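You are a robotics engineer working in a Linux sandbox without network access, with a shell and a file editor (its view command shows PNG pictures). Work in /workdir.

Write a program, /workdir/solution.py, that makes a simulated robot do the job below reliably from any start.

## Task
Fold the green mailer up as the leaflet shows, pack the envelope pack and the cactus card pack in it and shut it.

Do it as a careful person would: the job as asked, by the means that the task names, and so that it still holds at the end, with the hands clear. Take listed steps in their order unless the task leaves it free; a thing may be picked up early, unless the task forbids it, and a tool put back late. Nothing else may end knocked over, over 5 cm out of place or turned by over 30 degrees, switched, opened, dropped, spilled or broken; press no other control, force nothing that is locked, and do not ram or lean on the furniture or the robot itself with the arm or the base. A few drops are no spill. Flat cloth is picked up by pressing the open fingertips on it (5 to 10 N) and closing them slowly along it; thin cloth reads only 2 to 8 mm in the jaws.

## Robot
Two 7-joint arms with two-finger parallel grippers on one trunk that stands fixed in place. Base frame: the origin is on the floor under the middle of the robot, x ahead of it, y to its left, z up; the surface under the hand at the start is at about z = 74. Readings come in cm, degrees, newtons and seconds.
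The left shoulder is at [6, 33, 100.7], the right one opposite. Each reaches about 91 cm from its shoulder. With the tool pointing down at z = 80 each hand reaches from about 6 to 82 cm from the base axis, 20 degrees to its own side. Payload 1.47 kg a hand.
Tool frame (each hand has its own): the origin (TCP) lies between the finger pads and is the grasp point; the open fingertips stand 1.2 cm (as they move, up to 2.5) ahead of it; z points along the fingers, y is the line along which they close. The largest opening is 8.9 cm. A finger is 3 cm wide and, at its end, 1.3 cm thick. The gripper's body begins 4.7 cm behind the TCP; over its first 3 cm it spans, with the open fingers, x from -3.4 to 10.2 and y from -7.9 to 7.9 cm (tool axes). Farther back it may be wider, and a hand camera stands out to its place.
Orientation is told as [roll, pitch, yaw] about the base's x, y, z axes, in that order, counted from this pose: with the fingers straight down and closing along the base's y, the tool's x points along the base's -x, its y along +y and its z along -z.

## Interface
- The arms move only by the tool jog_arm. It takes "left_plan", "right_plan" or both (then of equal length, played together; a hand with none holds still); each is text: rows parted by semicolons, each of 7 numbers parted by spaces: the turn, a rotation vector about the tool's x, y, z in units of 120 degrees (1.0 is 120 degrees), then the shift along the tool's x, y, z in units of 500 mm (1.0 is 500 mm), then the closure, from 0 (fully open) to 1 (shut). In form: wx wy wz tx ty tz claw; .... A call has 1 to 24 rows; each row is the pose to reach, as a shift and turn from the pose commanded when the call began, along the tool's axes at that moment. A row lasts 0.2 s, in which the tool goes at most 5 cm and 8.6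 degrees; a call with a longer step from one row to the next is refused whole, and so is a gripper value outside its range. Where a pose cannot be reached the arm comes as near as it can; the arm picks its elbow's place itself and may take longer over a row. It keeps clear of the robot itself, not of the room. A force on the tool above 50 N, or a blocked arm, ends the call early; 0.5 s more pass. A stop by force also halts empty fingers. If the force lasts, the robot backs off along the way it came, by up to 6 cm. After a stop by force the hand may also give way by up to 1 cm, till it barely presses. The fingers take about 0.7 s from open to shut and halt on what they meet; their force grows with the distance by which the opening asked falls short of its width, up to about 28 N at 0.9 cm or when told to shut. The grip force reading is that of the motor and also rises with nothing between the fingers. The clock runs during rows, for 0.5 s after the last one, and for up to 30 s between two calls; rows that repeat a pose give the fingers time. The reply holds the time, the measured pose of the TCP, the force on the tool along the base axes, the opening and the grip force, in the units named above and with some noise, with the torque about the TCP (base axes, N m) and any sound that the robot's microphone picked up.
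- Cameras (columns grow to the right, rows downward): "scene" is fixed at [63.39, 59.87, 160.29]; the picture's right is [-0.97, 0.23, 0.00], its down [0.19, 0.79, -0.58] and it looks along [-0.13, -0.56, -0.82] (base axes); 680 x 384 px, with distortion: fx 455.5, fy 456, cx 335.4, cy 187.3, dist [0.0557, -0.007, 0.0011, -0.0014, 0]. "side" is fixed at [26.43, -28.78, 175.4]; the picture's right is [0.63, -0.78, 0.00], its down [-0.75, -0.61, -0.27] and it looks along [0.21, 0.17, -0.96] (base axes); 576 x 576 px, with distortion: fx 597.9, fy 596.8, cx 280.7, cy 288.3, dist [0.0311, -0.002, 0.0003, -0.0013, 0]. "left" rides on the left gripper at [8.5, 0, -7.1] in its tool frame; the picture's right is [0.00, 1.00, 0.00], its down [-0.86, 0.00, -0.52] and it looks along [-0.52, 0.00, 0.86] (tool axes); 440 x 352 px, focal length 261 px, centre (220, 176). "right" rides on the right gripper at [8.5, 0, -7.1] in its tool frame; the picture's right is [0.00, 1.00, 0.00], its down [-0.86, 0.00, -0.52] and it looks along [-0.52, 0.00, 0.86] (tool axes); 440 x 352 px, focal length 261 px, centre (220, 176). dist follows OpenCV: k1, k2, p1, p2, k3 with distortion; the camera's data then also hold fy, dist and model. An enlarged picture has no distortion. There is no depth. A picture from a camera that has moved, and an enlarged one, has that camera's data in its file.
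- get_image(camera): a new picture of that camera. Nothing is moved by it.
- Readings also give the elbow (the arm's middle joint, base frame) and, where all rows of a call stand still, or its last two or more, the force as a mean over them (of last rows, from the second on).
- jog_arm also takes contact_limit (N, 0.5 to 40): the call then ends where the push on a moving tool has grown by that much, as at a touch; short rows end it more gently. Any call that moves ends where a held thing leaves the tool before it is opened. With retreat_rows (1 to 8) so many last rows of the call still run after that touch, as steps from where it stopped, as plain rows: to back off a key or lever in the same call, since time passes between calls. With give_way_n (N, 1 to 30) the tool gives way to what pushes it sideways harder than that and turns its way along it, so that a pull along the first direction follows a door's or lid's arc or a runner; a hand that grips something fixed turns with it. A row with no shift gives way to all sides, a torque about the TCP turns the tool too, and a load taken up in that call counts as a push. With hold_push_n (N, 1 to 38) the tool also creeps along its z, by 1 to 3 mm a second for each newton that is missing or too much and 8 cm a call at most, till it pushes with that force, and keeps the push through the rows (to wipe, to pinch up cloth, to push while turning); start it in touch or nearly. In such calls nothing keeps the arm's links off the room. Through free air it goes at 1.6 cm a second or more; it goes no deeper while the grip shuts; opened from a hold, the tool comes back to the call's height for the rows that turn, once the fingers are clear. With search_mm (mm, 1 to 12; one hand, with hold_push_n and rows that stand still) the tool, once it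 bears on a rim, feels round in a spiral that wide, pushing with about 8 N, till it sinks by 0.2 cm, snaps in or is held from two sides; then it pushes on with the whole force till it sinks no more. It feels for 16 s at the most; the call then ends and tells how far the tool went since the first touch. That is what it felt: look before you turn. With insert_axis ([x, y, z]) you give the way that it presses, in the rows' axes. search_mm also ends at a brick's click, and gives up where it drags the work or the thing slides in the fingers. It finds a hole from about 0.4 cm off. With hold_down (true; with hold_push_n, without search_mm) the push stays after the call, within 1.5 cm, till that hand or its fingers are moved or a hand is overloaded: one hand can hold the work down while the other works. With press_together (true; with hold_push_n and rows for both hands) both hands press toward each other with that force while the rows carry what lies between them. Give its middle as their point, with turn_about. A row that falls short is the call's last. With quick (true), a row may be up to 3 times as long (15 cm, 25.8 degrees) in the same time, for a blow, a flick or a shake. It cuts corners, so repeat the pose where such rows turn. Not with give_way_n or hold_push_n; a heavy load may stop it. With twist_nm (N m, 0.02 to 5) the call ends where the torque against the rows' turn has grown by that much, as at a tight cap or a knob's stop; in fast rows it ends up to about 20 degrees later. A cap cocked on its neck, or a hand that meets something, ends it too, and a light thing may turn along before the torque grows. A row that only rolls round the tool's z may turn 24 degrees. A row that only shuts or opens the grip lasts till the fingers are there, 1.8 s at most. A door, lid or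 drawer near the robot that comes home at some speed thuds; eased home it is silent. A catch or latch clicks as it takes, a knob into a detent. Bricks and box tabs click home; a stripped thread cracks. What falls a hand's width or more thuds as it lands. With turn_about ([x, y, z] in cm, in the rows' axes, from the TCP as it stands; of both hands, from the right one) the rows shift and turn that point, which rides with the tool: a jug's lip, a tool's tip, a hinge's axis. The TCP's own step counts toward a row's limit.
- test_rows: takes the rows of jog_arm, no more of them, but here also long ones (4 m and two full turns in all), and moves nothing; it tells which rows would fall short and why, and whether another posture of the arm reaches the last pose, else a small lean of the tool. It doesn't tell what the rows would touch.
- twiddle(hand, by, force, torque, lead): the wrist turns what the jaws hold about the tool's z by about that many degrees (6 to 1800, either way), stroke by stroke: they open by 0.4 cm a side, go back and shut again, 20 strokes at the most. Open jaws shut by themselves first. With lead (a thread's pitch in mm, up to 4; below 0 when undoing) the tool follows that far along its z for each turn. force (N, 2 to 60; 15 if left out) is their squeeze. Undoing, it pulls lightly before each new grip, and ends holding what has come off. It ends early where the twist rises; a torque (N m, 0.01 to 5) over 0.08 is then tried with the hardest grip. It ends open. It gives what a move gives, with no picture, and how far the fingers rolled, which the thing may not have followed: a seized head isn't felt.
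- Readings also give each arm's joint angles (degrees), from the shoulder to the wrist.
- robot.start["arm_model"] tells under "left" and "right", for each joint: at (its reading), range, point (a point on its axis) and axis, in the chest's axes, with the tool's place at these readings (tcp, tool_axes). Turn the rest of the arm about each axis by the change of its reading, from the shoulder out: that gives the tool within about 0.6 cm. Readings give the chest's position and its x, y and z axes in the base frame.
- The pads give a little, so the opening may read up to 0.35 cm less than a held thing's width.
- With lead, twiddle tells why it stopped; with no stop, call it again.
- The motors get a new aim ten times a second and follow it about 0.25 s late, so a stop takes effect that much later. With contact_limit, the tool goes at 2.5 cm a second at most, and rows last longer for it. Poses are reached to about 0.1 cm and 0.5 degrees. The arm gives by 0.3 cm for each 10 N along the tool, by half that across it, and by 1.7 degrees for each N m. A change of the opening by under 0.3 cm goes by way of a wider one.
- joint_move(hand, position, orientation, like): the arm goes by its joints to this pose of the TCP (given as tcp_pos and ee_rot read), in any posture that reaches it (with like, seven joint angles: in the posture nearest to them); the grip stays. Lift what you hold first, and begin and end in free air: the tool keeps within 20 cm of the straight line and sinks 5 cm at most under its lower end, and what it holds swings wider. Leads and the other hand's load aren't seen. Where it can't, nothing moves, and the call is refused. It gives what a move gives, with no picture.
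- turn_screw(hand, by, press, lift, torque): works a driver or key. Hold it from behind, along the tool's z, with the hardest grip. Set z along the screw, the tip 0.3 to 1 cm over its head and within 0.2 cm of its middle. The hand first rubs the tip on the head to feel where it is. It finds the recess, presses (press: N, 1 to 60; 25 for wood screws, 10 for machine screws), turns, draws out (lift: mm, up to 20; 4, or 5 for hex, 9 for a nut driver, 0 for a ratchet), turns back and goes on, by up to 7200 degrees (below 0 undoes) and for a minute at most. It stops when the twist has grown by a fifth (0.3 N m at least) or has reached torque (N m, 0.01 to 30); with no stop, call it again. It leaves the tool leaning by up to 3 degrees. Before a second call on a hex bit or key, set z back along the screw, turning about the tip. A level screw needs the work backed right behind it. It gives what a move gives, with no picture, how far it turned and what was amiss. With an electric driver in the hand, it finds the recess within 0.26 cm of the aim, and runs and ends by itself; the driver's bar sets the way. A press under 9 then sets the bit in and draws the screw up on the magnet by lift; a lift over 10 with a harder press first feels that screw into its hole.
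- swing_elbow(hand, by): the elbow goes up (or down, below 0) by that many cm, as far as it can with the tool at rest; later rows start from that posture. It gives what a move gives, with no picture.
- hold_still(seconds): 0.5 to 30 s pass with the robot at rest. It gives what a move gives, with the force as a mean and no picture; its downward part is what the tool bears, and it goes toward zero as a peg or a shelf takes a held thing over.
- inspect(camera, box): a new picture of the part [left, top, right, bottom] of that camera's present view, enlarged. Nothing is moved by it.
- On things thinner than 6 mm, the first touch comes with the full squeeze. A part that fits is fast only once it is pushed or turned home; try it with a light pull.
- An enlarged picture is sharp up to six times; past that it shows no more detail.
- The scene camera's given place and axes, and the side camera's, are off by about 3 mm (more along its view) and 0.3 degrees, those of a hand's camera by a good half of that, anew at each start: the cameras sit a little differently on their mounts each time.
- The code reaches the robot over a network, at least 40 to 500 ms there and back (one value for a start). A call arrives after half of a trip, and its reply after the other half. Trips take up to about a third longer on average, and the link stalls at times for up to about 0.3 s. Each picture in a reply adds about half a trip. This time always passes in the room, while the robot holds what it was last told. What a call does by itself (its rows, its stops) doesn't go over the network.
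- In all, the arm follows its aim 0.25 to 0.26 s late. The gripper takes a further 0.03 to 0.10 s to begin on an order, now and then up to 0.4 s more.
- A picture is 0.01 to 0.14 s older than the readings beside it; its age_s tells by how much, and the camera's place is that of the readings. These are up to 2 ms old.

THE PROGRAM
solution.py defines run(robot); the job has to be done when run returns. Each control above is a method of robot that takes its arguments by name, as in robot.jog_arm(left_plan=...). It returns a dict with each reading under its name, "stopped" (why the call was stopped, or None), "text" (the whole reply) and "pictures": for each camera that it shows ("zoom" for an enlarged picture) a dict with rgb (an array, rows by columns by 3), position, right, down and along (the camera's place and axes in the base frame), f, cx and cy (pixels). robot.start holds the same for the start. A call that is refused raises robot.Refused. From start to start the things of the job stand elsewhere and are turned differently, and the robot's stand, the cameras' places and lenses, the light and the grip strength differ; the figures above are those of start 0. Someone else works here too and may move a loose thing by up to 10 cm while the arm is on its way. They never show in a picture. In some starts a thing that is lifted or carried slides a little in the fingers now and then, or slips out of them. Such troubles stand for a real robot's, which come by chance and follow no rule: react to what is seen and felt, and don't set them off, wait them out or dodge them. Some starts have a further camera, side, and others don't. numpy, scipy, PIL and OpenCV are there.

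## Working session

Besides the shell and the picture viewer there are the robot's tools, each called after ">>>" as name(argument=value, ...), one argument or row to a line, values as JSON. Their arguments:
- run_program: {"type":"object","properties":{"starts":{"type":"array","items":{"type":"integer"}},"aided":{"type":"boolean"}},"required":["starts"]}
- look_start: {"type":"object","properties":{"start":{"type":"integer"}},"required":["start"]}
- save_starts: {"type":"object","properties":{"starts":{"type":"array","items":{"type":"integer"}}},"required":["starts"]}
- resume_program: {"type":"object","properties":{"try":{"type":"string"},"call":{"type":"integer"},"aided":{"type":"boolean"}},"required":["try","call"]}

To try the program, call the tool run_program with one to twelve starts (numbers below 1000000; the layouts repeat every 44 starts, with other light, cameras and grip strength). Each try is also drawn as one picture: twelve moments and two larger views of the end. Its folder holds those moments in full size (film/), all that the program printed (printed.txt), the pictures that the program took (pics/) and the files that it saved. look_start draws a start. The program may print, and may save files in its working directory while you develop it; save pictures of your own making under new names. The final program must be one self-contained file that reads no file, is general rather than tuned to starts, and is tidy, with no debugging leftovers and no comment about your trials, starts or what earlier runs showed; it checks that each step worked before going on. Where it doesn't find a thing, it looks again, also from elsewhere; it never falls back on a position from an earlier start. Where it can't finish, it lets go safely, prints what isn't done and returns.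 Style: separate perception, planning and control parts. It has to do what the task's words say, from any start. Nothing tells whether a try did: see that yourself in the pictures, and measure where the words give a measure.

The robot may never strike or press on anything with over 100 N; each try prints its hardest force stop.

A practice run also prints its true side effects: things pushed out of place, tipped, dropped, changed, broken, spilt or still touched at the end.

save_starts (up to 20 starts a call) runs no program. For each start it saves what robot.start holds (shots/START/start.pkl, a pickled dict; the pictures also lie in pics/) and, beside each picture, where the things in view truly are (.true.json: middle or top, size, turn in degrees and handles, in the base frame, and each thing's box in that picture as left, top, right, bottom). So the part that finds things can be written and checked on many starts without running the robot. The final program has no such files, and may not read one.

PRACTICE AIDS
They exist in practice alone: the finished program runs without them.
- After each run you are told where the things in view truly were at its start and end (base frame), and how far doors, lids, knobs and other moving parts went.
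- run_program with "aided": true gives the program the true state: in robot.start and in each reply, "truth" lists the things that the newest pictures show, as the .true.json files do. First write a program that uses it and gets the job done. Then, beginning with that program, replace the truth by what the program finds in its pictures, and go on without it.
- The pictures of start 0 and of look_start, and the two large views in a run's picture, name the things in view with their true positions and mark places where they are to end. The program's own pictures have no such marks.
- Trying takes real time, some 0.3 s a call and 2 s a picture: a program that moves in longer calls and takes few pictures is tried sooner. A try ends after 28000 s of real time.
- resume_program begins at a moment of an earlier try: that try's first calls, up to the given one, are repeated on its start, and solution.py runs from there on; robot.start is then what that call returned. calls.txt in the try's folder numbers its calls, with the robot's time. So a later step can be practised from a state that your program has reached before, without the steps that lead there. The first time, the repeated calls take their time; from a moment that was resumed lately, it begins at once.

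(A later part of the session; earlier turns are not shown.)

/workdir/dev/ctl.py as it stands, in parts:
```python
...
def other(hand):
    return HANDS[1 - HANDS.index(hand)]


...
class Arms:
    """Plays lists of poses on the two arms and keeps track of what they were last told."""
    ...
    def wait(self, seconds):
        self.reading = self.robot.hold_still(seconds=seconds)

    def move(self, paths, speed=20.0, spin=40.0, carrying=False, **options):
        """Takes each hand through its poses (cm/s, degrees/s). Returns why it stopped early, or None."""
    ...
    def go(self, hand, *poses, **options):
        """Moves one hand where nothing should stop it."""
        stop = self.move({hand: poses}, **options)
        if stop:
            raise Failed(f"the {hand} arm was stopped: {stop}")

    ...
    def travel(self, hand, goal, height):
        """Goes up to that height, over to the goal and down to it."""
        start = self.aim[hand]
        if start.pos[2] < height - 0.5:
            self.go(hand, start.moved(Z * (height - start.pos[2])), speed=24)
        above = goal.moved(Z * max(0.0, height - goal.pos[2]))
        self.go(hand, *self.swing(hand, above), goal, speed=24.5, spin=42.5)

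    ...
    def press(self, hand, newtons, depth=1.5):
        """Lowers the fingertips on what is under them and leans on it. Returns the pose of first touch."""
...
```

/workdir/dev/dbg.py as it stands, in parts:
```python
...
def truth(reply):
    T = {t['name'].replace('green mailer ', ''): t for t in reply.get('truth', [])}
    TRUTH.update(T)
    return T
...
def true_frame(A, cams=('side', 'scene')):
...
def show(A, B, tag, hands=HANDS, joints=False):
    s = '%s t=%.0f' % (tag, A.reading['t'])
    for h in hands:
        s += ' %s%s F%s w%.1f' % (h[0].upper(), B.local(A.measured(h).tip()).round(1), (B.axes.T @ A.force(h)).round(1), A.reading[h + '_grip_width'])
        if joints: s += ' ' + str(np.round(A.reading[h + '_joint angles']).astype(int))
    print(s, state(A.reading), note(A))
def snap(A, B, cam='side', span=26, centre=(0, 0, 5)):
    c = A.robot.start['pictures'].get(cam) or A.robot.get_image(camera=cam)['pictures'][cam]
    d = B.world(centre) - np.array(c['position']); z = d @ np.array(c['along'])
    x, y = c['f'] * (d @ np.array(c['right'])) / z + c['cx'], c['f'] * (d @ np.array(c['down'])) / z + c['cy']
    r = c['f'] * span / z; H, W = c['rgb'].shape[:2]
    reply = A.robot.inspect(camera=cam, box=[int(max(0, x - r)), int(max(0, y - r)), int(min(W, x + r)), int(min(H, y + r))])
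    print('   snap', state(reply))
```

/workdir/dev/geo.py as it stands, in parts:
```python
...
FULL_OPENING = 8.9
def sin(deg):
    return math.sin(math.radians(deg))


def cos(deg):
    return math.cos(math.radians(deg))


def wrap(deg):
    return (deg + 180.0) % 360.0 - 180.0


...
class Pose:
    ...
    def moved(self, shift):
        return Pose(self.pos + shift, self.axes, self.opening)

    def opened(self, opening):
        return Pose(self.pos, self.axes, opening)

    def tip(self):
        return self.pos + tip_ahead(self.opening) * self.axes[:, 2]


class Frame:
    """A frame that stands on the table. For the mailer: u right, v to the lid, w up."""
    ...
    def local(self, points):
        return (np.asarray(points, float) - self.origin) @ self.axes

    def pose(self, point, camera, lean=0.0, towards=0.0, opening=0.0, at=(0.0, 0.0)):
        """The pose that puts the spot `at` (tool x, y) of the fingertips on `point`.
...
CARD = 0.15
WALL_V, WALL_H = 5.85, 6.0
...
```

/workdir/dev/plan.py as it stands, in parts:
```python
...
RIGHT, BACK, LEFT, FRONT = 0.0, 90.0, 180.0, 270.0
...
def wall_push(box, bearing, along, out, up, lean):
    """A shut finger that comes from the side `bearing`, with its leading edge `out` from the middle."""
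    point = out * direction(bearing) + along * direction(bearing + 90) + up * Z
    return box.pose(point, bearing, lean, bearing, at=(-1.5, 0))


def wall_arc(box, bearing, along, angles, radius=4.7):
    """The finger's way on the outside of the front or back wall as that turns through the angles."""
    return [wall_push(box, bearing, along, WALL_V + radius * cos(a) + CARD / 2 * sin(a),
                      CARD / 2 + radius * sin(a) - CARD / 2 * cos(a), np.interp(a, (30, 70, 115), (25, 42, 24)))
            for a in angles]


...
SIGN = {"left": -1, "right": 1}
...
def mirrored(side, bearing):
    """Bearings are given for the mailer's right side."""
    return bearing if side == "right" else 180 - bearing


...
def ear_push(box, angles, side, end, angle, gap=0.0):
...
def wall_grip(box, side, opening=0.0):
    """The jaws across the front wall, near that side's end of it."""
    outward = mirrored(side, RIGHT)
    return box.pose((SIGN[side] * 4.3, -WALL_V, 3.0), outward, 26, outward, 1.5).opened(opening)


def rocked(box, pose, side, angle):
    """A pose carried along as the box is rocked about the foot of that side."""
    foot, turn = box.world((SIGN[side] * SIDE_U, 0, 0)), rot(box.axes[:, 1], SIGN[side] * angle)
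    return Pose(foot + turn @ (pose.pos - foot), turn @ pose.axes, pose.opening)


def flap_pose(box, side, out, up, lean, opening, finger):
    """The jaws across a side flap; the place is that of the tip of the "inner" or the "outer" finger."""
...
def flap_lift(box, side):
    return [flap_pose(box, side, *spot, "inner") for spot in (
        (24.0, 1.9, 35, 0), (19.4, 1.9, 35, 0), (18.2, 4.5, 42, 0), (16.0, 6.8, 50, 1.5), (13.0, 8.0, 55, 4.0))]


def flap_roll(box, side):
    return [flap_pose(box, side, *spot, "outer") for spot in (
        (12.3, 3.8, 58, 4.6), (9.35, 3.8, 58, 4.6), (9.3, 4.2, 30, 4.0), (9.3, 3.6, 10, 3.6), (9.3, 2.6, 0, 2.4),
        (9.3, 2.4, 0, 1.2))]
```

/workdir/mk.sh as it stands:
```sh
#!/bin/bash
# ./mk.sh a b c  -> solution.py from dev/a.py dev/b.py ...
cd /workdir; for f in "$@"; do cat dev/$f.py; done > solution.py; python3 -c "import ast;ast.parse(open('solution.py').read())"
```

View /workdir/v/a.png

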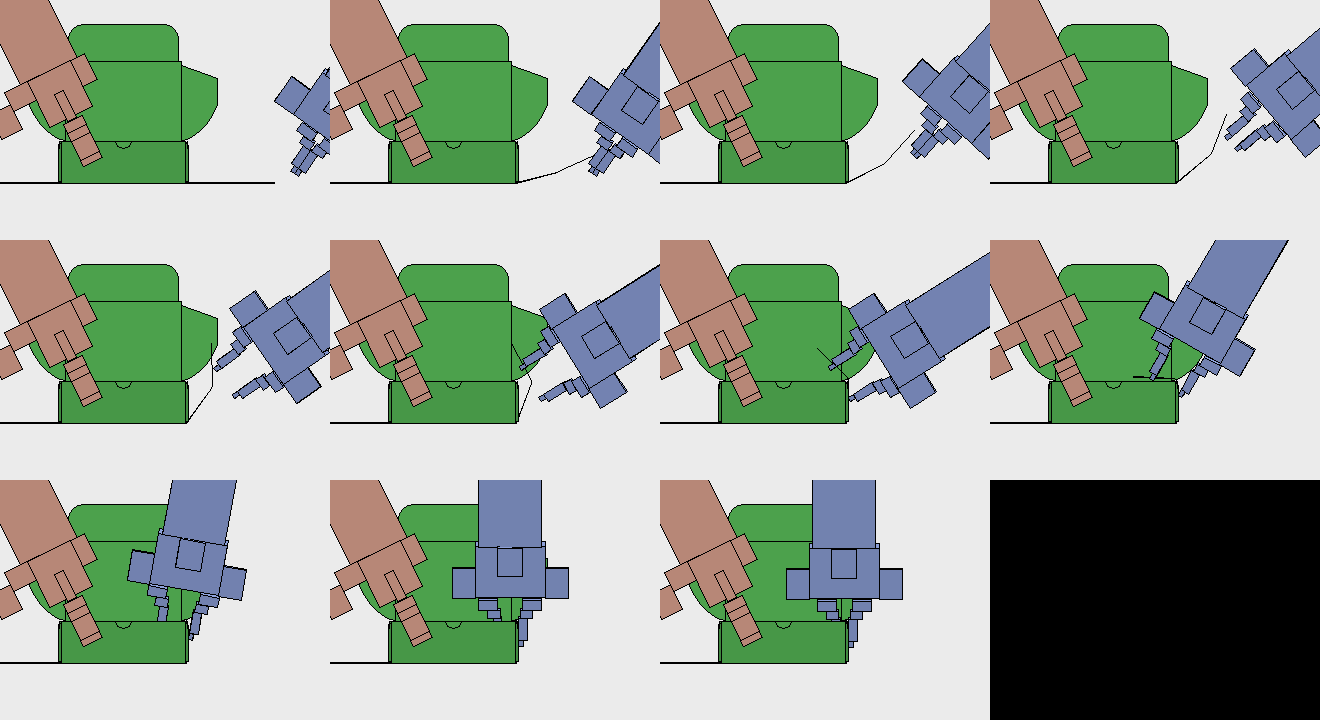

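```bash
cd /workdir; cat > dev/e6.py <<'E'

UP = {'back': 81, 'front': 90}
def park(A,h,B):
    A.travel(h,B.pose((SIGN[h]*26,-3,22),mirrored(h,RIGHT)),102)
def front_wall(A):
    B=true_frame(A)
    hold=B.pose((9.5,1.4,CARD),FRONT,6,FRONT,FULL_OPENING)
    A.travel('left',hold.moved(Z*.8),103); A.press('left',22); show(A,B,'hold',joints=True)
    u=3
    A.travel('right',wall_push(B,FRONT,-u,13.0,.8,0),88)
    for k in range(2):
        A.go('right',wall_push(B,FRONT,-u,12.8+.5*k,.6,0),speed=8)
        t=A.press('right',0); z=B.local(t.tip())[2]; show(A,B,'down',['right'])
        print(A.move({'right':[wall_push(B,FRONT,-u,11.55-.15*k,z,0)]*3},speed=2.5,hold_push_n=2)); show(A,B,'slid')
        r=5.65-.15*k
        A.go('right',*[wall_push(B,FRONT,-u,WALL_V+r*cos(a),z+r*sin(a),0) for a in range(5,46,5)],speed=4); show(A,B,'arc')
        A.go('right',wall_push(B,FRONT,-u,13.5,4,0),speed=8); show(A,B,'off',['right'])
    u=-6
    A.go('right',wall_push(B,FRONT,u,14,2.5,25),wall_push(B,FRONT,u,13,1.6,25),wall_push(B,FRONT,u,10.4,1.6,25),speed=6); show(A,B,'under',['right'])
    for a in ((30,45,60),(70,80,90,100,110,120),(130,136,141,141,141)):
        A.go('right',*wall_arc(B,FRONT,u,a),speed=6); show(A,B,'arc%d'%a[-1],['right'])
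    A.wait(20); show(A,B,'held')
    A.go('right',*wall_arc(B,FRONT,u,(130,110,90,75)),wall_push(B,FRONT,u,13,5,42),speed=10); show(A,B,'back',['right'])
    A.go('left',A.aim['left'].moved(Z*12))
    A.travel('right',Frame(35,-30,74,0).pose((0,0,22),270),96)
def carry(A,G):
    B=true_frame(A)
    grip=lambda F,o:F.pose((2,-WALL_V,3),RIGHT,opening=1.5).opened(o)
    A.travel('left',grip(B,4),92); A.go('left',grip(B,0)); show(A,B,'gripped',['left'])
    A.go('left',*[grip(Frame(*(B.origin+s*(G.origin-B.origin)),B.yaw+s*wrap(G.yaw-B.yaw)),0) for s in np.linspace(0,1,7)[1:]],speed=12,spin=30)
    A.go('left',grip(G,4)); A.go('left',grip(G,4).moved(Z*8)); show(A,G,'carried',['left'])
def grip_wall(A,B,h):
    g=wall_grip(B,h,4); A.travel(h,g.moved(-6*g.axes[:,2]),95); A.go(h,g,speed=10); A.go(h,g.opened(0)); show(A,B,'grip',[h],True)
def release(A,B,h):
    g=A.aim[h].opened(4); A.go(h,g); A.go(h,g.moved(-7*g.axes[:,2]))
def ears(A,B,h):
    for end in ('back','front'):
        first=ear_push(B,UP,h,end,0,1.2)
        A.travel(h,first.moved(-8*first.axes[:,2]),90); A.go(h,first,speed=12)
        A.go(h,*[ear_push(B,UP,h,end,a) for a in (0,20,40,60,80,100,120,135,150,150,150)],speed=8); show(A,B,end+' ear',[h],True)
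        p=ear_push(B,UP,h,end,80); A.go(h,*[ear_push(B,UP,h,end,a) for a in (120,100,80)],p.moved(-8*p.axes[:,2]),speed=12); show(A,B,'off',[h])
def flap(A,B,h):
    o=other(h); g=A.aim[o]; lift=flap_lift(B,h)
    A.travel(h,lift[0].moved(Z*5),92); A.go(h,lift[0],speed=8)
    A.go(o,rocked(B,g,o,11),speed=5,spin=15); show(A,B,'rocked')
    A.go(h,lift[1],speed=8); show(A,B,'under',[h])
    A.move({h:[lift[2]],o:[g]},speed=5,spin=15); show(A,B,'down')
    for p in lift[3:]+flap_roll(B,h):
        A.go(h,p,speed=6,spin=30); show(A,B,'flap',[h])
    snap(A,B,span=16)
    A.go(h,flap_pose(B,h,9.05,2.4,0,0.5,'outer').opened(0)); A.wait(.5); show(A,B,'pinch')
    A.go(h,A.aim[h].opened(3)); A.go(h,A.aim[h].moved(Z*8)); show(A,B,'off',[h])
    snap(A,B,span=16)
def run(robot):
    A=Arms(robot); truth(robot.start); B=true_frame(A)
    A.go('right',A.aim['right'].moved(Z*3),A.aim['right'].moved(B.axes@(0,-12,10)))
    A.go('left',wall_push(B,BACK,2,22,10,42))
    front_wall(A)
    carry(A,Frame(42,10,74,-90))
    B=true_frame(A); park(A,'left',B)
    grip_wall(A,B,'right'); B=true_frame(A); ears(A,B,'left'); release(A,B,'right'); park(A,'right',B)
    B=true_frame(A); grip_wall(A,B,'left'); B=true_frame(A); ears(A,B,'right'); snap(A,B,span=16)
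    flap(A,B,'right')
E
./mk.sh geo ctl plan dbg e6
```

```text
(no output)
```

>>> resume_program(
  try="016_start10",
  call=54,
  aided=true,
)

```text
start 10: the program crashed; ended at 210 s after 54 calls; force stops 1, the hardest at 50 N; side effects: none; picture: runs/017_start10/film.png
truly, at the start (base frame, cm): green mailer middle [43.7, 13.9, 74.1], turned -79.0 degrees; envelope pack middle [49.0, -15.3, 74.8], turned -35.0 degrees; green mailer inside top [44.1, 14.0, 74.2], turned -79.0 degrees; cactus card pack middle [37.1, -19.8, 74.9], turned -63.0 degrees; mailer leaflet middle [73.9, -19.0, 87.3], turned -90.0 degrees; green mailer front wall middle [35.1, 12.1, 74.1], turned to 0.0 degrees (shut 90.0, open 0.0); green mailer right inner wall middle [47.4, -4.3, 74.1], turned to 0.0 degrees (shut 90.0, open 0.0); green mailer left front ear middle [32.9, 23.4, 74.1], turned to -0.0 degrees (shut 90.0, open 0.0); green mailer right front ear middle [37.5, 0.9, 74.1], turned to -0.0 degrees (shut 90.0, open 0.0); green mailer left outer wall middle [41.3, 25.7, 74.1], turned to -0.0 degrees (shut 90.0, open 0.0); green mailer right outer wall middle [46.1, 2.0, 74.1], turned to -0.0 degrees (shut 90.0, open 0.0); green mailer right wall top middle [46.8, -1.1, 74.1], turned to 0.0 degrees (shut 90.0, open 0.0); green mailer back wall middle [52.4, 15.6, 74.1], turned to -0.0 degrees (shut 90.0, open 0.0); green mailer left wall top middle [40.6, 28.9, 74.1], turned to 0.0 degrees (shut 90.0, open 0.0); green mailer left back ear middle [49.9, 26.8, 74.1], turned to 0.0 degrees (shut 90.0, open 0.0); green mailer left inner wall middle [40.0, 32.0, 74.1], turned to 0.0 degrees (shut 90.0, open 0.0)
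truly, at the end (base frame, cm): green mailer middle [40.4, 14.5, 74.1], turned -1.0 degrees; envelope pack middle [49.0, -15.3, 74.8], turned -35.0 degrees; green mailer inside top [40.4, 14.9, 74.2], turned -1.0 degrees; cactus card pack middle [37.1, -19.8, 74.9], turned -63.0 degrees; green mailer front wall middle [40.2, 5.7, 74.1], turned to 0.0 degrees (shut 90.0, open 0.0); green mailer right front ear middle [51.7, 5.6, 74.1], turned to 0.2 degrees (shut 90.0, open 0.0); green mailer right outer wall middle [52.5, 14.3, 74.1], turned to -0.0 degrees (shut 90.0, open 0.0); green mailer right wall top middle [55.7, 14.3, 74.1], turned to 0.3 degrees (shut 90.0, open 0.0); green mailer right inner wall middle [58.9, 14.2, 74.1], turned to -0.0 degrees (shut 90.0, open 0.0); green mailer left lid wing middle [30.1, 26.1, 80.8], turned to -1.1 degrees (shut 90.0, open 0.0); green mailer back wall middle [40.5, 23.4, 74.5], turned to 8.0 degrees (shut 90.0, open 0.0); green mailer right back ear middle [52.0, 23.0, 74.5], turned to 0.1 degrees (shut 90.0, open 0.0); green mailer left front ear middle [28.8, 6.0, 74.1], turned to 0.3 degrees (shut 90.0, open 0.0); green mailer right lid wing middle [51.1, 25.7, 80.8], turned to -1.1 degrees (shut 90.0, open 0.0); green mailer lid middle [40.6, 25.9, 80.7], turned to 86.3 degrees (shut 90.0, open 0.0); green mailer left inner wall middle [21.9, 14.8, 74.1], turned to 0.1 degrees (shut 90.0, open 0.0)
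truly, parts that move: green mailer front wall turns from 90 (shut) to 0 (open) degrees: 0 at the start, 0 to 0 on the way, 0 at the end; green mailer right inner wall turns from 90 (shut) to 0 (open) degrees: 0 at the start, 0 to 0 on the way, -0 at the end; green mailer left front ear turns from 90 (shut) to 0 (open) degrees: -0 at the start, -0 to -0 on the way, -0 at the end; green mailer right front ear turns from 90 (shut) to 0 (open) degrees: -0 at the start, -0 to -0 on the way, -0 at the end; green mailer left outer wall turns from 90 (shut) to 0 (open) degrees: -0 at the start, -0 to -0 on the way, 0 at the end; green mailer right outer wall turns from 90 (shut) to 0 (open) degrees: -0 at the start, -0 to -0 on the way, 0 at the end; green mailer right wall top turns from 90 (shut) to 0 (open) degrees: 0 at the start, 0 to 0 on the way, -0 at the end; green mailer back wall turns from 90 (shut) to 0 (open) degrees: -0 at the start, -0 to -0 on the way, -0 at the end
8.9 R[ -3.  -11.2   3.8] F[-0.5  0.6  0.2] w0.0 [40.3, 14.6, 74.1] -1.0 0 rlw=-1 bw=8 lid=86 stops so far: 1, the hardest at 50 N
off t=148 R[ -3.  -15.1   3.9] F[-0.5 -0.7  0.2] w0.0 [40.3, 14.6, 74.1] -1.0 0 rlw=-1 bw=8 lid=86 stops so far: 1, the hardest at 50 N
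under t=151 R[ -6.1 -11.8   0.9] F[-0.5  0.6  0.2] w0.0 [40.3, 14.6, 74.1] -1.0 0 rlw=-1 bw=8 lid=86 stops so far: 1, the hardest at 50 N
arc60 t=152 R[-6.  -9.6  3.2] F[-0.2 -0.5  1. ] w0.0 [40.3, 14.6, 74.1] -1.0 0 rlw=-1 bw=8 lid=86 stops so far: 1, the hardest at 50 N
arc120 t=154 R[-6.1 -5.   3.6] F[ 0.5 -0.   0.1] w0.0 [40.4, 14.5, 74.1] -1.0 0 rlw=-1 bw=8 lid=86 stops so far: 1, the hardest at 50 N
arc141 t=155 R[-6.  -3.4  2.6] F[ 0.2  0.1 -0.1] w0.0 [40.4, 14.5, 74.1] -1.0 0 rlw=-1 bw=8 stops so far: 1, the hardest at 50 N
held t=176 L[9.8 1.2 0.4] F[-0.1 -0.1  0.4] w8.9 R[-6.  -3.4  2.6] F[-0. -0. -0.] w0.0 [40.4, 14.5, 74.1] -1.0 0 rlw=-1 bw=8 stops so far: 1, the hardest at 50 N
back t=178 R[ -6.  -14.1   4. ] F[ 0.6 -0.2  0.7] w0.0 [40.4, 14.5, 74.1] -1.0 0 rlw=-1 bw=8 lid=86 stops so far: 1, the hardest at 50 N
gripped t=189 L[ 1.8 -5.8  3.1] F[0.4 0.7 0.1] w0.0 [40.4, 14.5, 74.1] -1.0 0 bw=8 lid=86 stops so far: 1, the hardest at 50 N
carried t=196 L[ 2.1 -5.9 11.2] F[ 0.1 -0.3 -0.3] w4.0 [40.4, 14.5, 74.1] -1.0 0 lid=86 llw=-1 bw=8 stops so far: 1, the hardest at 50 N
grip t=208 R[ 4.3 -5.9  3. ] F[-0.  -0.   0.1] w0.0 [-120  -53  147   73   40   86   23] [40.4, 14.5, 74.1] -1.0 0 bw=8 rlw=-1 lid=86 stops so far: 1, the hardest at 50 N
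Traceback (most recent call last):
  File "solution.py", line 498, in run
    grip_wall(A,B,'right'); B=true_frame(A); ears(A,B,'left'); release(A,B,'right'); park(A,'right',B)
                                             ~~~~^^^^^^^^^^^^
  File "solution.py", line 476, in ears
    A.travel(h,first.moved(-8*first.axes[:,2]),90); A.go(h,first,speed=12)
    ~~~~~~~~^^^^^^^^^^^^^^^^^^^^^^^^^^^^^^^^^^^^^^
  File "solution.py", line 290, in travel
    self.go(hand, *self.swing(hand, above), goal, speed=24.5, spin=42.5)
    ~~~~~~~^^^^^^^^^^^^^^^^^^^^^^^^^^^^^^^^^^^^^^^^^^^^^^^^^^^^^^^^^^^^^
  File "solution.py", line 225, in go
    raise Failed(f"the {hand} arm was stopped: {stop}")
<run_path>.Failed: the left arm was stopped: out of reach
```

```bash
cd /workdir && head -c 6000 runs/017_start10/printed.txt && ls runs/017_start10
```

```text
hold t=121 L[9.6 1.4 0.2] F[-6.5  5.3 19.4] w8.9 [ 155  -35 -130  123  -46   45  -33] R[ -2.6 -14.9  10.7] F[-0.1  0.   0.2] w6.0 [-95   5 133 145  52  28  82] [40.2, 14.1, 74.1] 1.0 0 rlw=-1 bw=8 fw=1 lid=87 stops so far: 1, the hardest at 50 N
down t=131 R[ -2.9 -14.2  -0. ] F[ 0.  -0.2 -0. ] w0.0 [40.2, 14.1, 74.1] 1.0 0 rlw=-1 bw=8 lid=87 stops so far: 1, the hardest at 50 N
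None
slid t=132 L[9.8 1.3 0.4] F[-0.1  0.6  2.6] w8.9 R[ -3.2 -13.1  -0.1] F[ 0.5 -2.   1.8] w0.0 [40.2, 14.4, 74.1] 0.0 0 rlw=-1 bw=8 lid=87 stops so far: 1, the hardest at 50 N
arc t=135 L[9.8 1.3 0.4] F[-0.9  1.2  2.8] w8.9 R[ -3.  -11.5   4.1] F[-0.3 -0.3 -0.9] w0.0 [40.2, 14.4, 74.1] 0.0 0 rlw=-1 bw=8 lid=87 stops so far: 1, the hardest at 50 N
off t=136 R[ -3.  -14.9   4. ] F[ 0.5 -0.1 -0.1] w0.0 [40.2, 14.4, 74.1] -1.0 0 rlw=-1 bw=8 lid=87 stops so far: 1, the hardest at 50 N
down t=143 R[ -2.9 -14.7   0. ] F[0.1 0.  0.2] w0.0 [40.2, 14.4, 74.1] -1.0 0 rlw=-1 bw=8 lid=87 stops so far: 1, the hardest at 50 N
None
slid t=145 L[9.8 1.2 0.4] F[-0.1 -0.1  0.4] w8.9 R[ -2.9 -12.8   0.1] F[ 0.1 -0.6  1.7] w0.0 [40.3, 14.6, 74.1] -1.0 0 rlw=-1 bw=8 lid=86 stops so far: 1, the hardest at 50 N
arc t=147 L[9.8 1.2 0.4] F[-1.3 -0.7  0.9] w8.9 R[ -3.  -11.2   3.8] F[-0.5  0.6  0.2] w0.0 [40.3, 14.6, 74.1] -1.0 0 rlw=-1 bw=8 lid=86 stops so far: 1, the hardest at 50 N
off t=148 R[ -3.  -15.1   3.9] F[-0.5 -0.7  0.2] w0.0 [40.3, 14.6, 74.1] -1.0 0 rlw=-1 bw=8 lid=86 stops so far: 1, the hardest at 50 N
under t=151 R[ -6.1 -11.8   0.9] F[-0.5  0.6  0.2] w0.0 [40.3, 14.6, 74.1] -1.0 0 rlw=-1 bw=8 lid=86 stops so far: 1, the hardest at 50 N
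arc60 t=152 R[-6.  -9.6  3.2] F[-0.2 -0.5  1. ] w0.0 [40.3, 14.6, 74.1] -1.0 0 rlw=-1 bw=8 lid=86 stops so far: 1, the hardest at 50 N
arc120 t=154 R[-6.1 -5.   3.6] F[ 0.5 -0.   0.1] w0.0 [40.4, 14.5, 74.1] -1.0 0 rlw=-1 bw=8 lid=86 stops so far: 1, the hardest at 50 N
arc141 t=155 R[-6.  -3.4  2.6] F[ 0.2  0.1 -0.1] w0.0 [40.4, 14.5, 74.1] -1.0 0 rlw=-1 bw=8 stops so far: 1, the hardest at 50 N
held t=176 L[9.8 1.2 0.4] F[-0.1 -0.1  0.4] w8.9 R[-6.  -3.4  2.6] F[-0. -0. -0.] w0.0 [40.4, 14.5, 74.1] -1.0 0 rlw=-1 bw=8 stops so far: 1, the hardest at 50 N
back t=178 R[ -6.  -14.1   4. ] F[ 0.6 -0.2  0.7] w0.0 [40.4, 14.5, 74.1] -1.0 0 rlw=-1 bw=8 lid=86 stops so far: 1, the hardest at 50 N
gripped t=189 L[ 1.8 -5.8  3.1] F[0.4 0.7 0.1] w0.0 [40.4, 14.5, 74.1] -1.0 0 bw=8 lid=86 stops so far: 1, the hardest at 50 N
carried t=196 L[ 2.1 -5.9 11.2] F[ 0.1 -0.3 -0.3] w4.0 [40.4, 14.5, 74.1] -1.0 0 lid=86 llw=-1 bw=8 stops so far: 1, the hardest at 50 N
grip t=208 R[ 4.3 -5.9  3. ] F[-0.  -0.   0.1] w0.0 [-120  -53  147   73   40   86   23] [40.4, 14.5, 74.1] -1.0 0 bw=8 rlw=-1 lid=86 stops so far: 1, the hardest at 50 N
Traceback (most recent call last):
  File "solution.py", line 498, in run
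    grip_wall(A,B,'right'); B=true_frame(A); ears(A,B,'left'); release(A,B,'right'); park(A,'right',B)
                                             ~~~~^^^^^^^^^^^^
  File "solution.py", line 476, in ears
    A.travel(h,first.moved(-8*first.axes[:,2]),90); A.go(h,first,speed=12)
    ~~~~~~~~^^^^^^^^^^^^^^^^^^^^^^^^^^^^^^^^^^^^^^
  File "solution.py", line 290, in travel
    self.go(hand, *self.swing(hand, above), goal, speed=24.5, spin=42.5)
    ~~~~~~~^^^^^^^^^^^^^^^^^^^^^^^^^^^^^^^^^^^^^^^^^^^^^^^^^^^^^^^^^^^^^
  File "solution.py", line 225, in go
    raise Failed(f"the {hand} arm was stopped: {stop}")
<run_path>.Failed: the left arm was stopped: out of reach
calls.txt
film
film.png
pics
printed.txt
solution.py
```

```bash
cd /workdir && cat dev/geo.py dev/ctl.py
```

```text
import math
import re

import cv2
import numpy as np
from scipy import ndimage, optimize
from scipy.spatial.transform import Rotation

# ---------------------------------------------------------------- geometry

X, Y, Z = np.eye(3)
TOOL_DOWN = np.diag([-1.0, 1.0, -1.0])
HANDS = ("left", "right")
FULL_OPENING = 8.9


def sin(deg):
    return math.sin(math.radians(deg))


def cos(deg):
    return math.cos(math.radians(deg))


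def wrap(deg):
    return (deg + 180.0) % 360.0 - 180.0


def rot(axis, deg):
    """Rotation matrix about a unit axis."""
    x, y, z = axis
    k = np.array([[0, -z, y], [z, 0, -x], [-y, x, 0]])
    return np.eye(3) + sin(deg) * k + (1 - cos(deg)) * k @ k


def turn_between(a, b):
    return math.degrees(math.acos(min(1.0, max(-1.0, (np.trace(a.T @ b) - 1) / 2))))


def tip_ahead(opening):
    """How far the fingertips stand ahead of the TCP; the fingers swing on links."""
    return -1.75 + math.sqrt(4.2 ** 2 - (opening / 2 - 1.45) ** 2) + 0.25 * max(0.0, 1 - opening / 4)


class Pose:
    """A pose of a hand: TCP, tool axes as columns, and the opening of the jaws."""

    def __init__(self, pos, axes, opening):
        self.pos, self.axes, self.opening = np.array(pos, float), axes, opening

    def moved(self, shift):
        return Pose(self.pos + shift, self.axes, self.opening)

    def opened(self, opening):
        return Pose(self.pos, self.axes, opening)

    def tip(self):
        return self.pos + tip_ahead(self.opening) * self.axes[:, 2]


class Frame:
    """A frame that stands on the table. For the mailer: u right, v to the lid, w up."""

    def __init__(self, x, y, z, yaw):
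        self.origin, self.yaw, self.axes = np.array([x, y, z], float), yaw, rot(Z, yaw)

    def world(self, points):
        return np.asarray(points, float) @ self.axes.T + self.origin

    def local(self, points):
        return (np.asarray(points, float) - self.origin) @ self.axes

    def pose(self, point, camera, lean=0.0, towards=0.0, opening=0.0, at=(0.0, 0.0)):
        """The pose that puts the spot `at` (tool x, y) of the fingertips on `point`.

        The hand's camera sticks out to the bearing `camera`; the hand then leans
        by `lean` degrees from the vertical to the bearing `towards`.
        """
        axes = self.axes @ rot((-sin(towards), cos(towards), 0), lean) @ rot(Z, camera + 180) @ TOOL_DOWN
        return Pose(self.world(point) - axes @ (at[0], at[1], tip_ahead(opening)), axes, opening)


# ---------------------------------------------------------------- the mailer

CARD = 0.15
WALL_V, WALL_H = 5.85, 6.0
EAR_U, SIDE_U, ROLL_U, INNER_U, FLAP_END = 8.85, 9.07, 15.08, 15.56, 21.5
LID_V, TUCK_V, TUCK_END, WING_U = 11.85, 23.35, 28.75, 8.26


def mailer_panels():
    """name: (parent, point on the hinge, hinge axis, outline in the flat blank)."""
    def both(half):
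        return half + [(-u, v) for u, v in half[::-1]]

    panels = {
        "base": (None, None, None, both([(SIDE_U, -WALL_V), (SIDE_U, WALL_V)])),
        "front": ("base", (0, -WALL_V), -X, both([(1.1, -LID_V), (EAR_U, -LID_V), (EAR_U, -WALL_V)])
                  + [(-0.8, -11.05), (0, -10.75), (0.8, -11.05)]),
        "back": ("base", (0, WALL_V), X, both([(EAR_U, WALL_V), (EAR_U, LID_V)])),
        "lid": ("back", (0, LID_V), X, both([(WING_U, LID_V), (WING_U, TUCK_V)])),
        "tuck": ("lid", (0, TUCK_V), X, both([(7.82, TUCK_V), (7.82, 26.7), (7.65, 27.5), (7.2, 28.15),
                                              (6.55, 28.6), (5.75, TUCK_END)])),
    }
    ear = [(EAR_U, 6.05), (13.9, 6.05), (14.35, 6.5), (14.35, 10.1), (11.9, 11.42), (EAR_U, 11.68)]
    wing = [(WING_U, 12.05), (9.1, 12.2), (9.9, 12.55), (10.9, 13.25), (11.9, 14.35), (12.75, 15.65),
            (13.48, 17.0), (13.48, 21.0), (WING_U, 22.85)]
    for side, s in (("left", -1), ("right", 1)):
        for name, parent, hinge, outline in (
                ("front ear", "front", EAR_U, [(u, -v) for u, v in ear]),
                ("back ear", "back", EAR_U, ear),
                ("outer", "base", SIDE_U, [(SIDE_U, -5.92), (ROLL_U, -5.92), (ROLL_U, 5.92), (SIDE_U, 5.92)]),
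                ("top", side + " outer", ROLL_U, [(ROLL_U, -5.65), (INNER_U, -5.65), (INNER_U, 5.65), (ROLL_U, 5.65)]),
                ("inner", side + " top", INNER_U, [(INNER_U, -5.65), (FLAP_END, -5.33), (FLAP_END, 5.33), (INNER_U, 5.65)]),
                ("wing", "lid", WING_U, wing)):
            panels[side + " " + name] = (parent, (s * hinge, 0), -s * Y, [(s * u, v) for u, v in outline])
    return panels


PANELS = mailer_panels()


def folded(angles):
    """name: (rotation, shift) of each panel in the mailer's frame, for these hinge angles."""
    placed = {}
    for name, (parent, point, axis, _) in PANELS.items():
        if parent is None:
            placed[name] = (np.eye(3), np.array([0, 0, CARD / 2]))
        else:
            turn, hinge = rot(axis, angles.get(name, 0.0)), np.array([point[0], point[1], 0.0])
            r, t = placed[parent]
            placed[name] = (r @ turn, t + r @ (hinge - turn @ hinge))
    return placed


def outlines(angles):
    """name: corners of each panel in the mailer's frame, for these hinge angles."""
    return {name: np.array(PANELS[name][3]) @ r[:, :2].T + t for name, (r, t) in folded(angles).items()}


# ---------------------------------------------------------------- control

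ROW_TIME, ROWS_PER_CALL = 0.2, 24
SHOULDERS = {"left": np.array([6.0, 33.0, 100.7]), "right": np.array([6.0, -33.0, 100.7])}
WRIST_BEHIND = 24.5


class Failed(Exception):
    """A step didn't work."""


def other(hand):
    return HANDS[1 - HANDS.index(hand)]


def blend(a, b, share):
    turn = Rotation.from_matrix(a.axes.T @ b.axes).as_rotvec()
    return Pose(a.pos + share * (b.pos - a.pos), a.axes @ Rotation.from_rotvec(share * turn).as_matrix(),
                a.opening + share * (b.opening - a.opening))


def lean_and_bearing(axes):
    """Splits an orientation into its lean (a rotation vector) and the camera's bearing."""
    normal = np.cross(-Z, axes[:, 2])
    size = np.linalg.norm(normal)
    lean = normal * math.atan2(size, -axes[2, 2]) / max(size, 1e-9)
    camera = Rotation.from_rotvec(-lean).apply(axes[:, 0])
    return lean, math.degrees(math.atan2(camera[1], camera[0]))


def arm_bearing(hand, pose):
    reach = pose.pos - WRIST_BEHIND * pose.axes[:, 2] - SHOULDERS[hand]
    return math.degrees(math.atan2(reach[1], reach[0]))


def wrist_twist(hand, pose):
    """About what the last joint has to turn for this pose; it can't pass 180 degrees."""
    return wrap(lean_and_bearing(pose.axes)[1] - arm_bearing(hand, pose))


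class Arms:
    """Plays lists of poses on the two arms and keeps track of what they were last told."""

    def __init__(self, robot):
        self.robot, self.reading = robot, robot.start
        self.aim = {hand: self.measured(hand) for hand in HANDS}
        self.fixes = dict.fromkeys(HANDS, 0)
        self.heard = ""

    def measured(self, hand):
        axes = Rotation.from_euler("xyz", self.reading[hand + "_ee_rot"], degrees=True).as_matrix() @ TOOL_DOWN
        return Pose(self.reading[hand + "_tcp_pos"], axes, min(FULL_OPENING, self.reading[hand + "_grip_width"]))

    def force(self, hand):
        return np.array(self.reading.get(hand + "_mean force", self.reading[hand + "_ft_force"]), float)

    def wait(self, seconds):
        self.reading = self.robot.hold_still(seconds=seconds)

    def move(self, paths, speed=20.0, spin=40.0, carrying=False, **options):
        """Takes each hand through its poses (cm/s, degrees/s). Returns why it stopped early, or None."""
        rows = self._rows(paths, speed * ROW_TIME, spin * ROW_TIME)
        self.heard = ""
        while rows:
            count = 1
            while count < min(len(rows), ROWS_PER_CALL) and self._in_range(rows[count]):
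                count += 1
            stop = self._call(rows[:count], options)
            if stop and "left the tool" in stop and not carrying:
                # Fingertips that only pressed on the card count as holding it.
                done = re.search(r"row (\d+)", stop)
                rest = rows[min(count, int(done.group(1))) - 1 if done else count - 1:]
                rows = self._rows({hand: [row[hand] for row in rest] for hand in paths},
                                  speed * ROW_TIME, spin * ROW_TIME)
            elif stop:
                return stop
            else:
                rows = rows[count:]
        return None

    def go(self, hand, *poses, **options):
        """Moves one hand where nothing should stop it."""
        stop = self.move({hand: poses}, **options)
        if stop:
            raise Failed(f"the {hand} arm was stopped: {stop}")

    def _rows(self, paths, step, turn):
        rows, last = [], {hand: self.aim[hand] for hand in paths}
        for goals in zip(*paths.values()):
            goal = dict(zip(paths, goals))
            count = max(1, *(math.ceil(max(np.linalg.norm(goal[h].pos - last[h].pos) / step,
                                           turn_between(goal[h].axes, last[h].axes) / turn) - 1e-3) for h in paths))
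            rows += [{h: blend(last[h], goal[h], (i + 1) / count) for h in paths} for i in range(count)]
            last = goal
        return rows

    def _in_range(self, row):
        return all(np.linalg.norm(pose.pos - self.aim[hand].pos) < 49
                   and turn_between(pose.axes, self.aim[hand].axes) < 118 for hand, pose in row.items())

    def _row_text(self, hand, pose):
        start = self.aim[hand]
        turn = Rotation.from_matrix(start.axes.T @ pose.axes).as_rotvec(degrees=True) / 120
        shift = start.axes.T @ (pose.pos - start.pos) / 50
        closure = min(1.0, max(0.0, 1 - pose.opening / FULL_OPENING))
        return " ".join(f"{value:.5f}" for value in (*turn, *shift, closure))

    def _call(self, rows, options):
        plans = {hand + "_plan": "; ".join(self._row_text(hand, row[hand]) for row in rows) for hand in rows[0]}
        self.reading = self.robot.jog_arm(**plans, **options)
        self.heard += self.reading["text"]
        stop = self.reading["stopped"]
        for hand, goal in rows[-1].items():
            now = self.measured(hand).opened(goal.opening)
            short = np.linalg.norm(now.pos - goal.pos) > 1.5 or turn_between(now.axes, goal.axes) > 4
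            if stop or short or "hold_push_n" in options:
                self.aim[hand], self.fixes[hand] = now, 0
                if short and not stop and "hold_push_n" not in options:
                    stop = "out of reach"
            elif np.linalg.norm(self.force(hand)) < 2 and self.fixes[hand] < 6:
                # After a stop the commanded pose is known only roughly; free moves pin it down again.
                self.fixes[hand] += 1
                self.aim[hand] = blend(goal, now, 1 / self.fixes[hand])
            else:
                self.aim[hand] = goal
        return stop

    def swing(self, hand, goal):
        """Poses on the straight way to the goal, turned the way round that the wrist allows."""
        start = self.aim[hand]
        (lean0, bearing), (lean1, _) = lean_and_bearing(start.axes), lean_and_bearing(goal.axes)
        joint = self.reading[hand + "_joint angles"][6] * (1 if hand == "left" else -1)
        twist = wrist_twist(hand, start)
        if np.linalg.norm(lean0) < 0.7:
            twist = joint + wrap(twist - joint)
        turn = wrist_twist(hand, goal) - twist + wrap(arm_bearing(hand, goal) - arm_bearing(hand, start))
        count = max(1, math.ceil(max(np.linalg.norm(goal.pos - start.pos) / 4.8,
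                                     (math.hypot(turn, math.degrees(np.linalg.norm(lean1 - lean0)))) / 7.8)))
        return [Pose(start.pos + s * (goal.pos - start.pos),
                     Rotation.from_rotvec(lean0 + s * (lean1 - lean0)).as_matrix()
                     @ rot(Z, bearing + s * turn + 180) @ TOOL_DOWN,
                     start.opening + s * (goal.opening - start.opening)) for s in np.arange(1, count + 1) / count]

    def travel(self, hand, goal, height):
        """Goes up to that height, over to the goal and down to it."""
        start = self.aim[hand]
        if start.pos[2] < height - 0.5:
            self.go(hand, start.moved(Z * (height - start.pos[2])), speed=24)
        above = goal.moved(Z * max(0.0, height - goal.pos[2]))
        self.go(hand, *self.swing(hand, above), goal, speed=24.5, spin=42.5)

    def touch(self, hand, goal, limit=3.0, speed=1.2):
        """Creeps toward the goal; tells whether something was met on the way."""
        return bool(self.move({hand: [goal]}, speed=speed, contact_limit=limit))

    def press(self, hand, newtons, depth=1.5):
        """Lowers the fingertips on what is under them and leans on it. Returns the pose of first touch."""
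        if not self.touch(hand, self.aim[hand].moved(-Z * depth)):
            raise Failed(f"the {hand} hand found nothing to press on")
        touched = self.measured(hand)
        for _ in range(4):
            missing = newtons - self.force(hand)[2]
            if abs(missing) < 0.25 * newtons:
                break
            deeper = self.aim[hand].moved(-Z * 0.026 * missing)
            self.go(hand, deeper, deeper, deeper, speed=1.2)
        return touched
```

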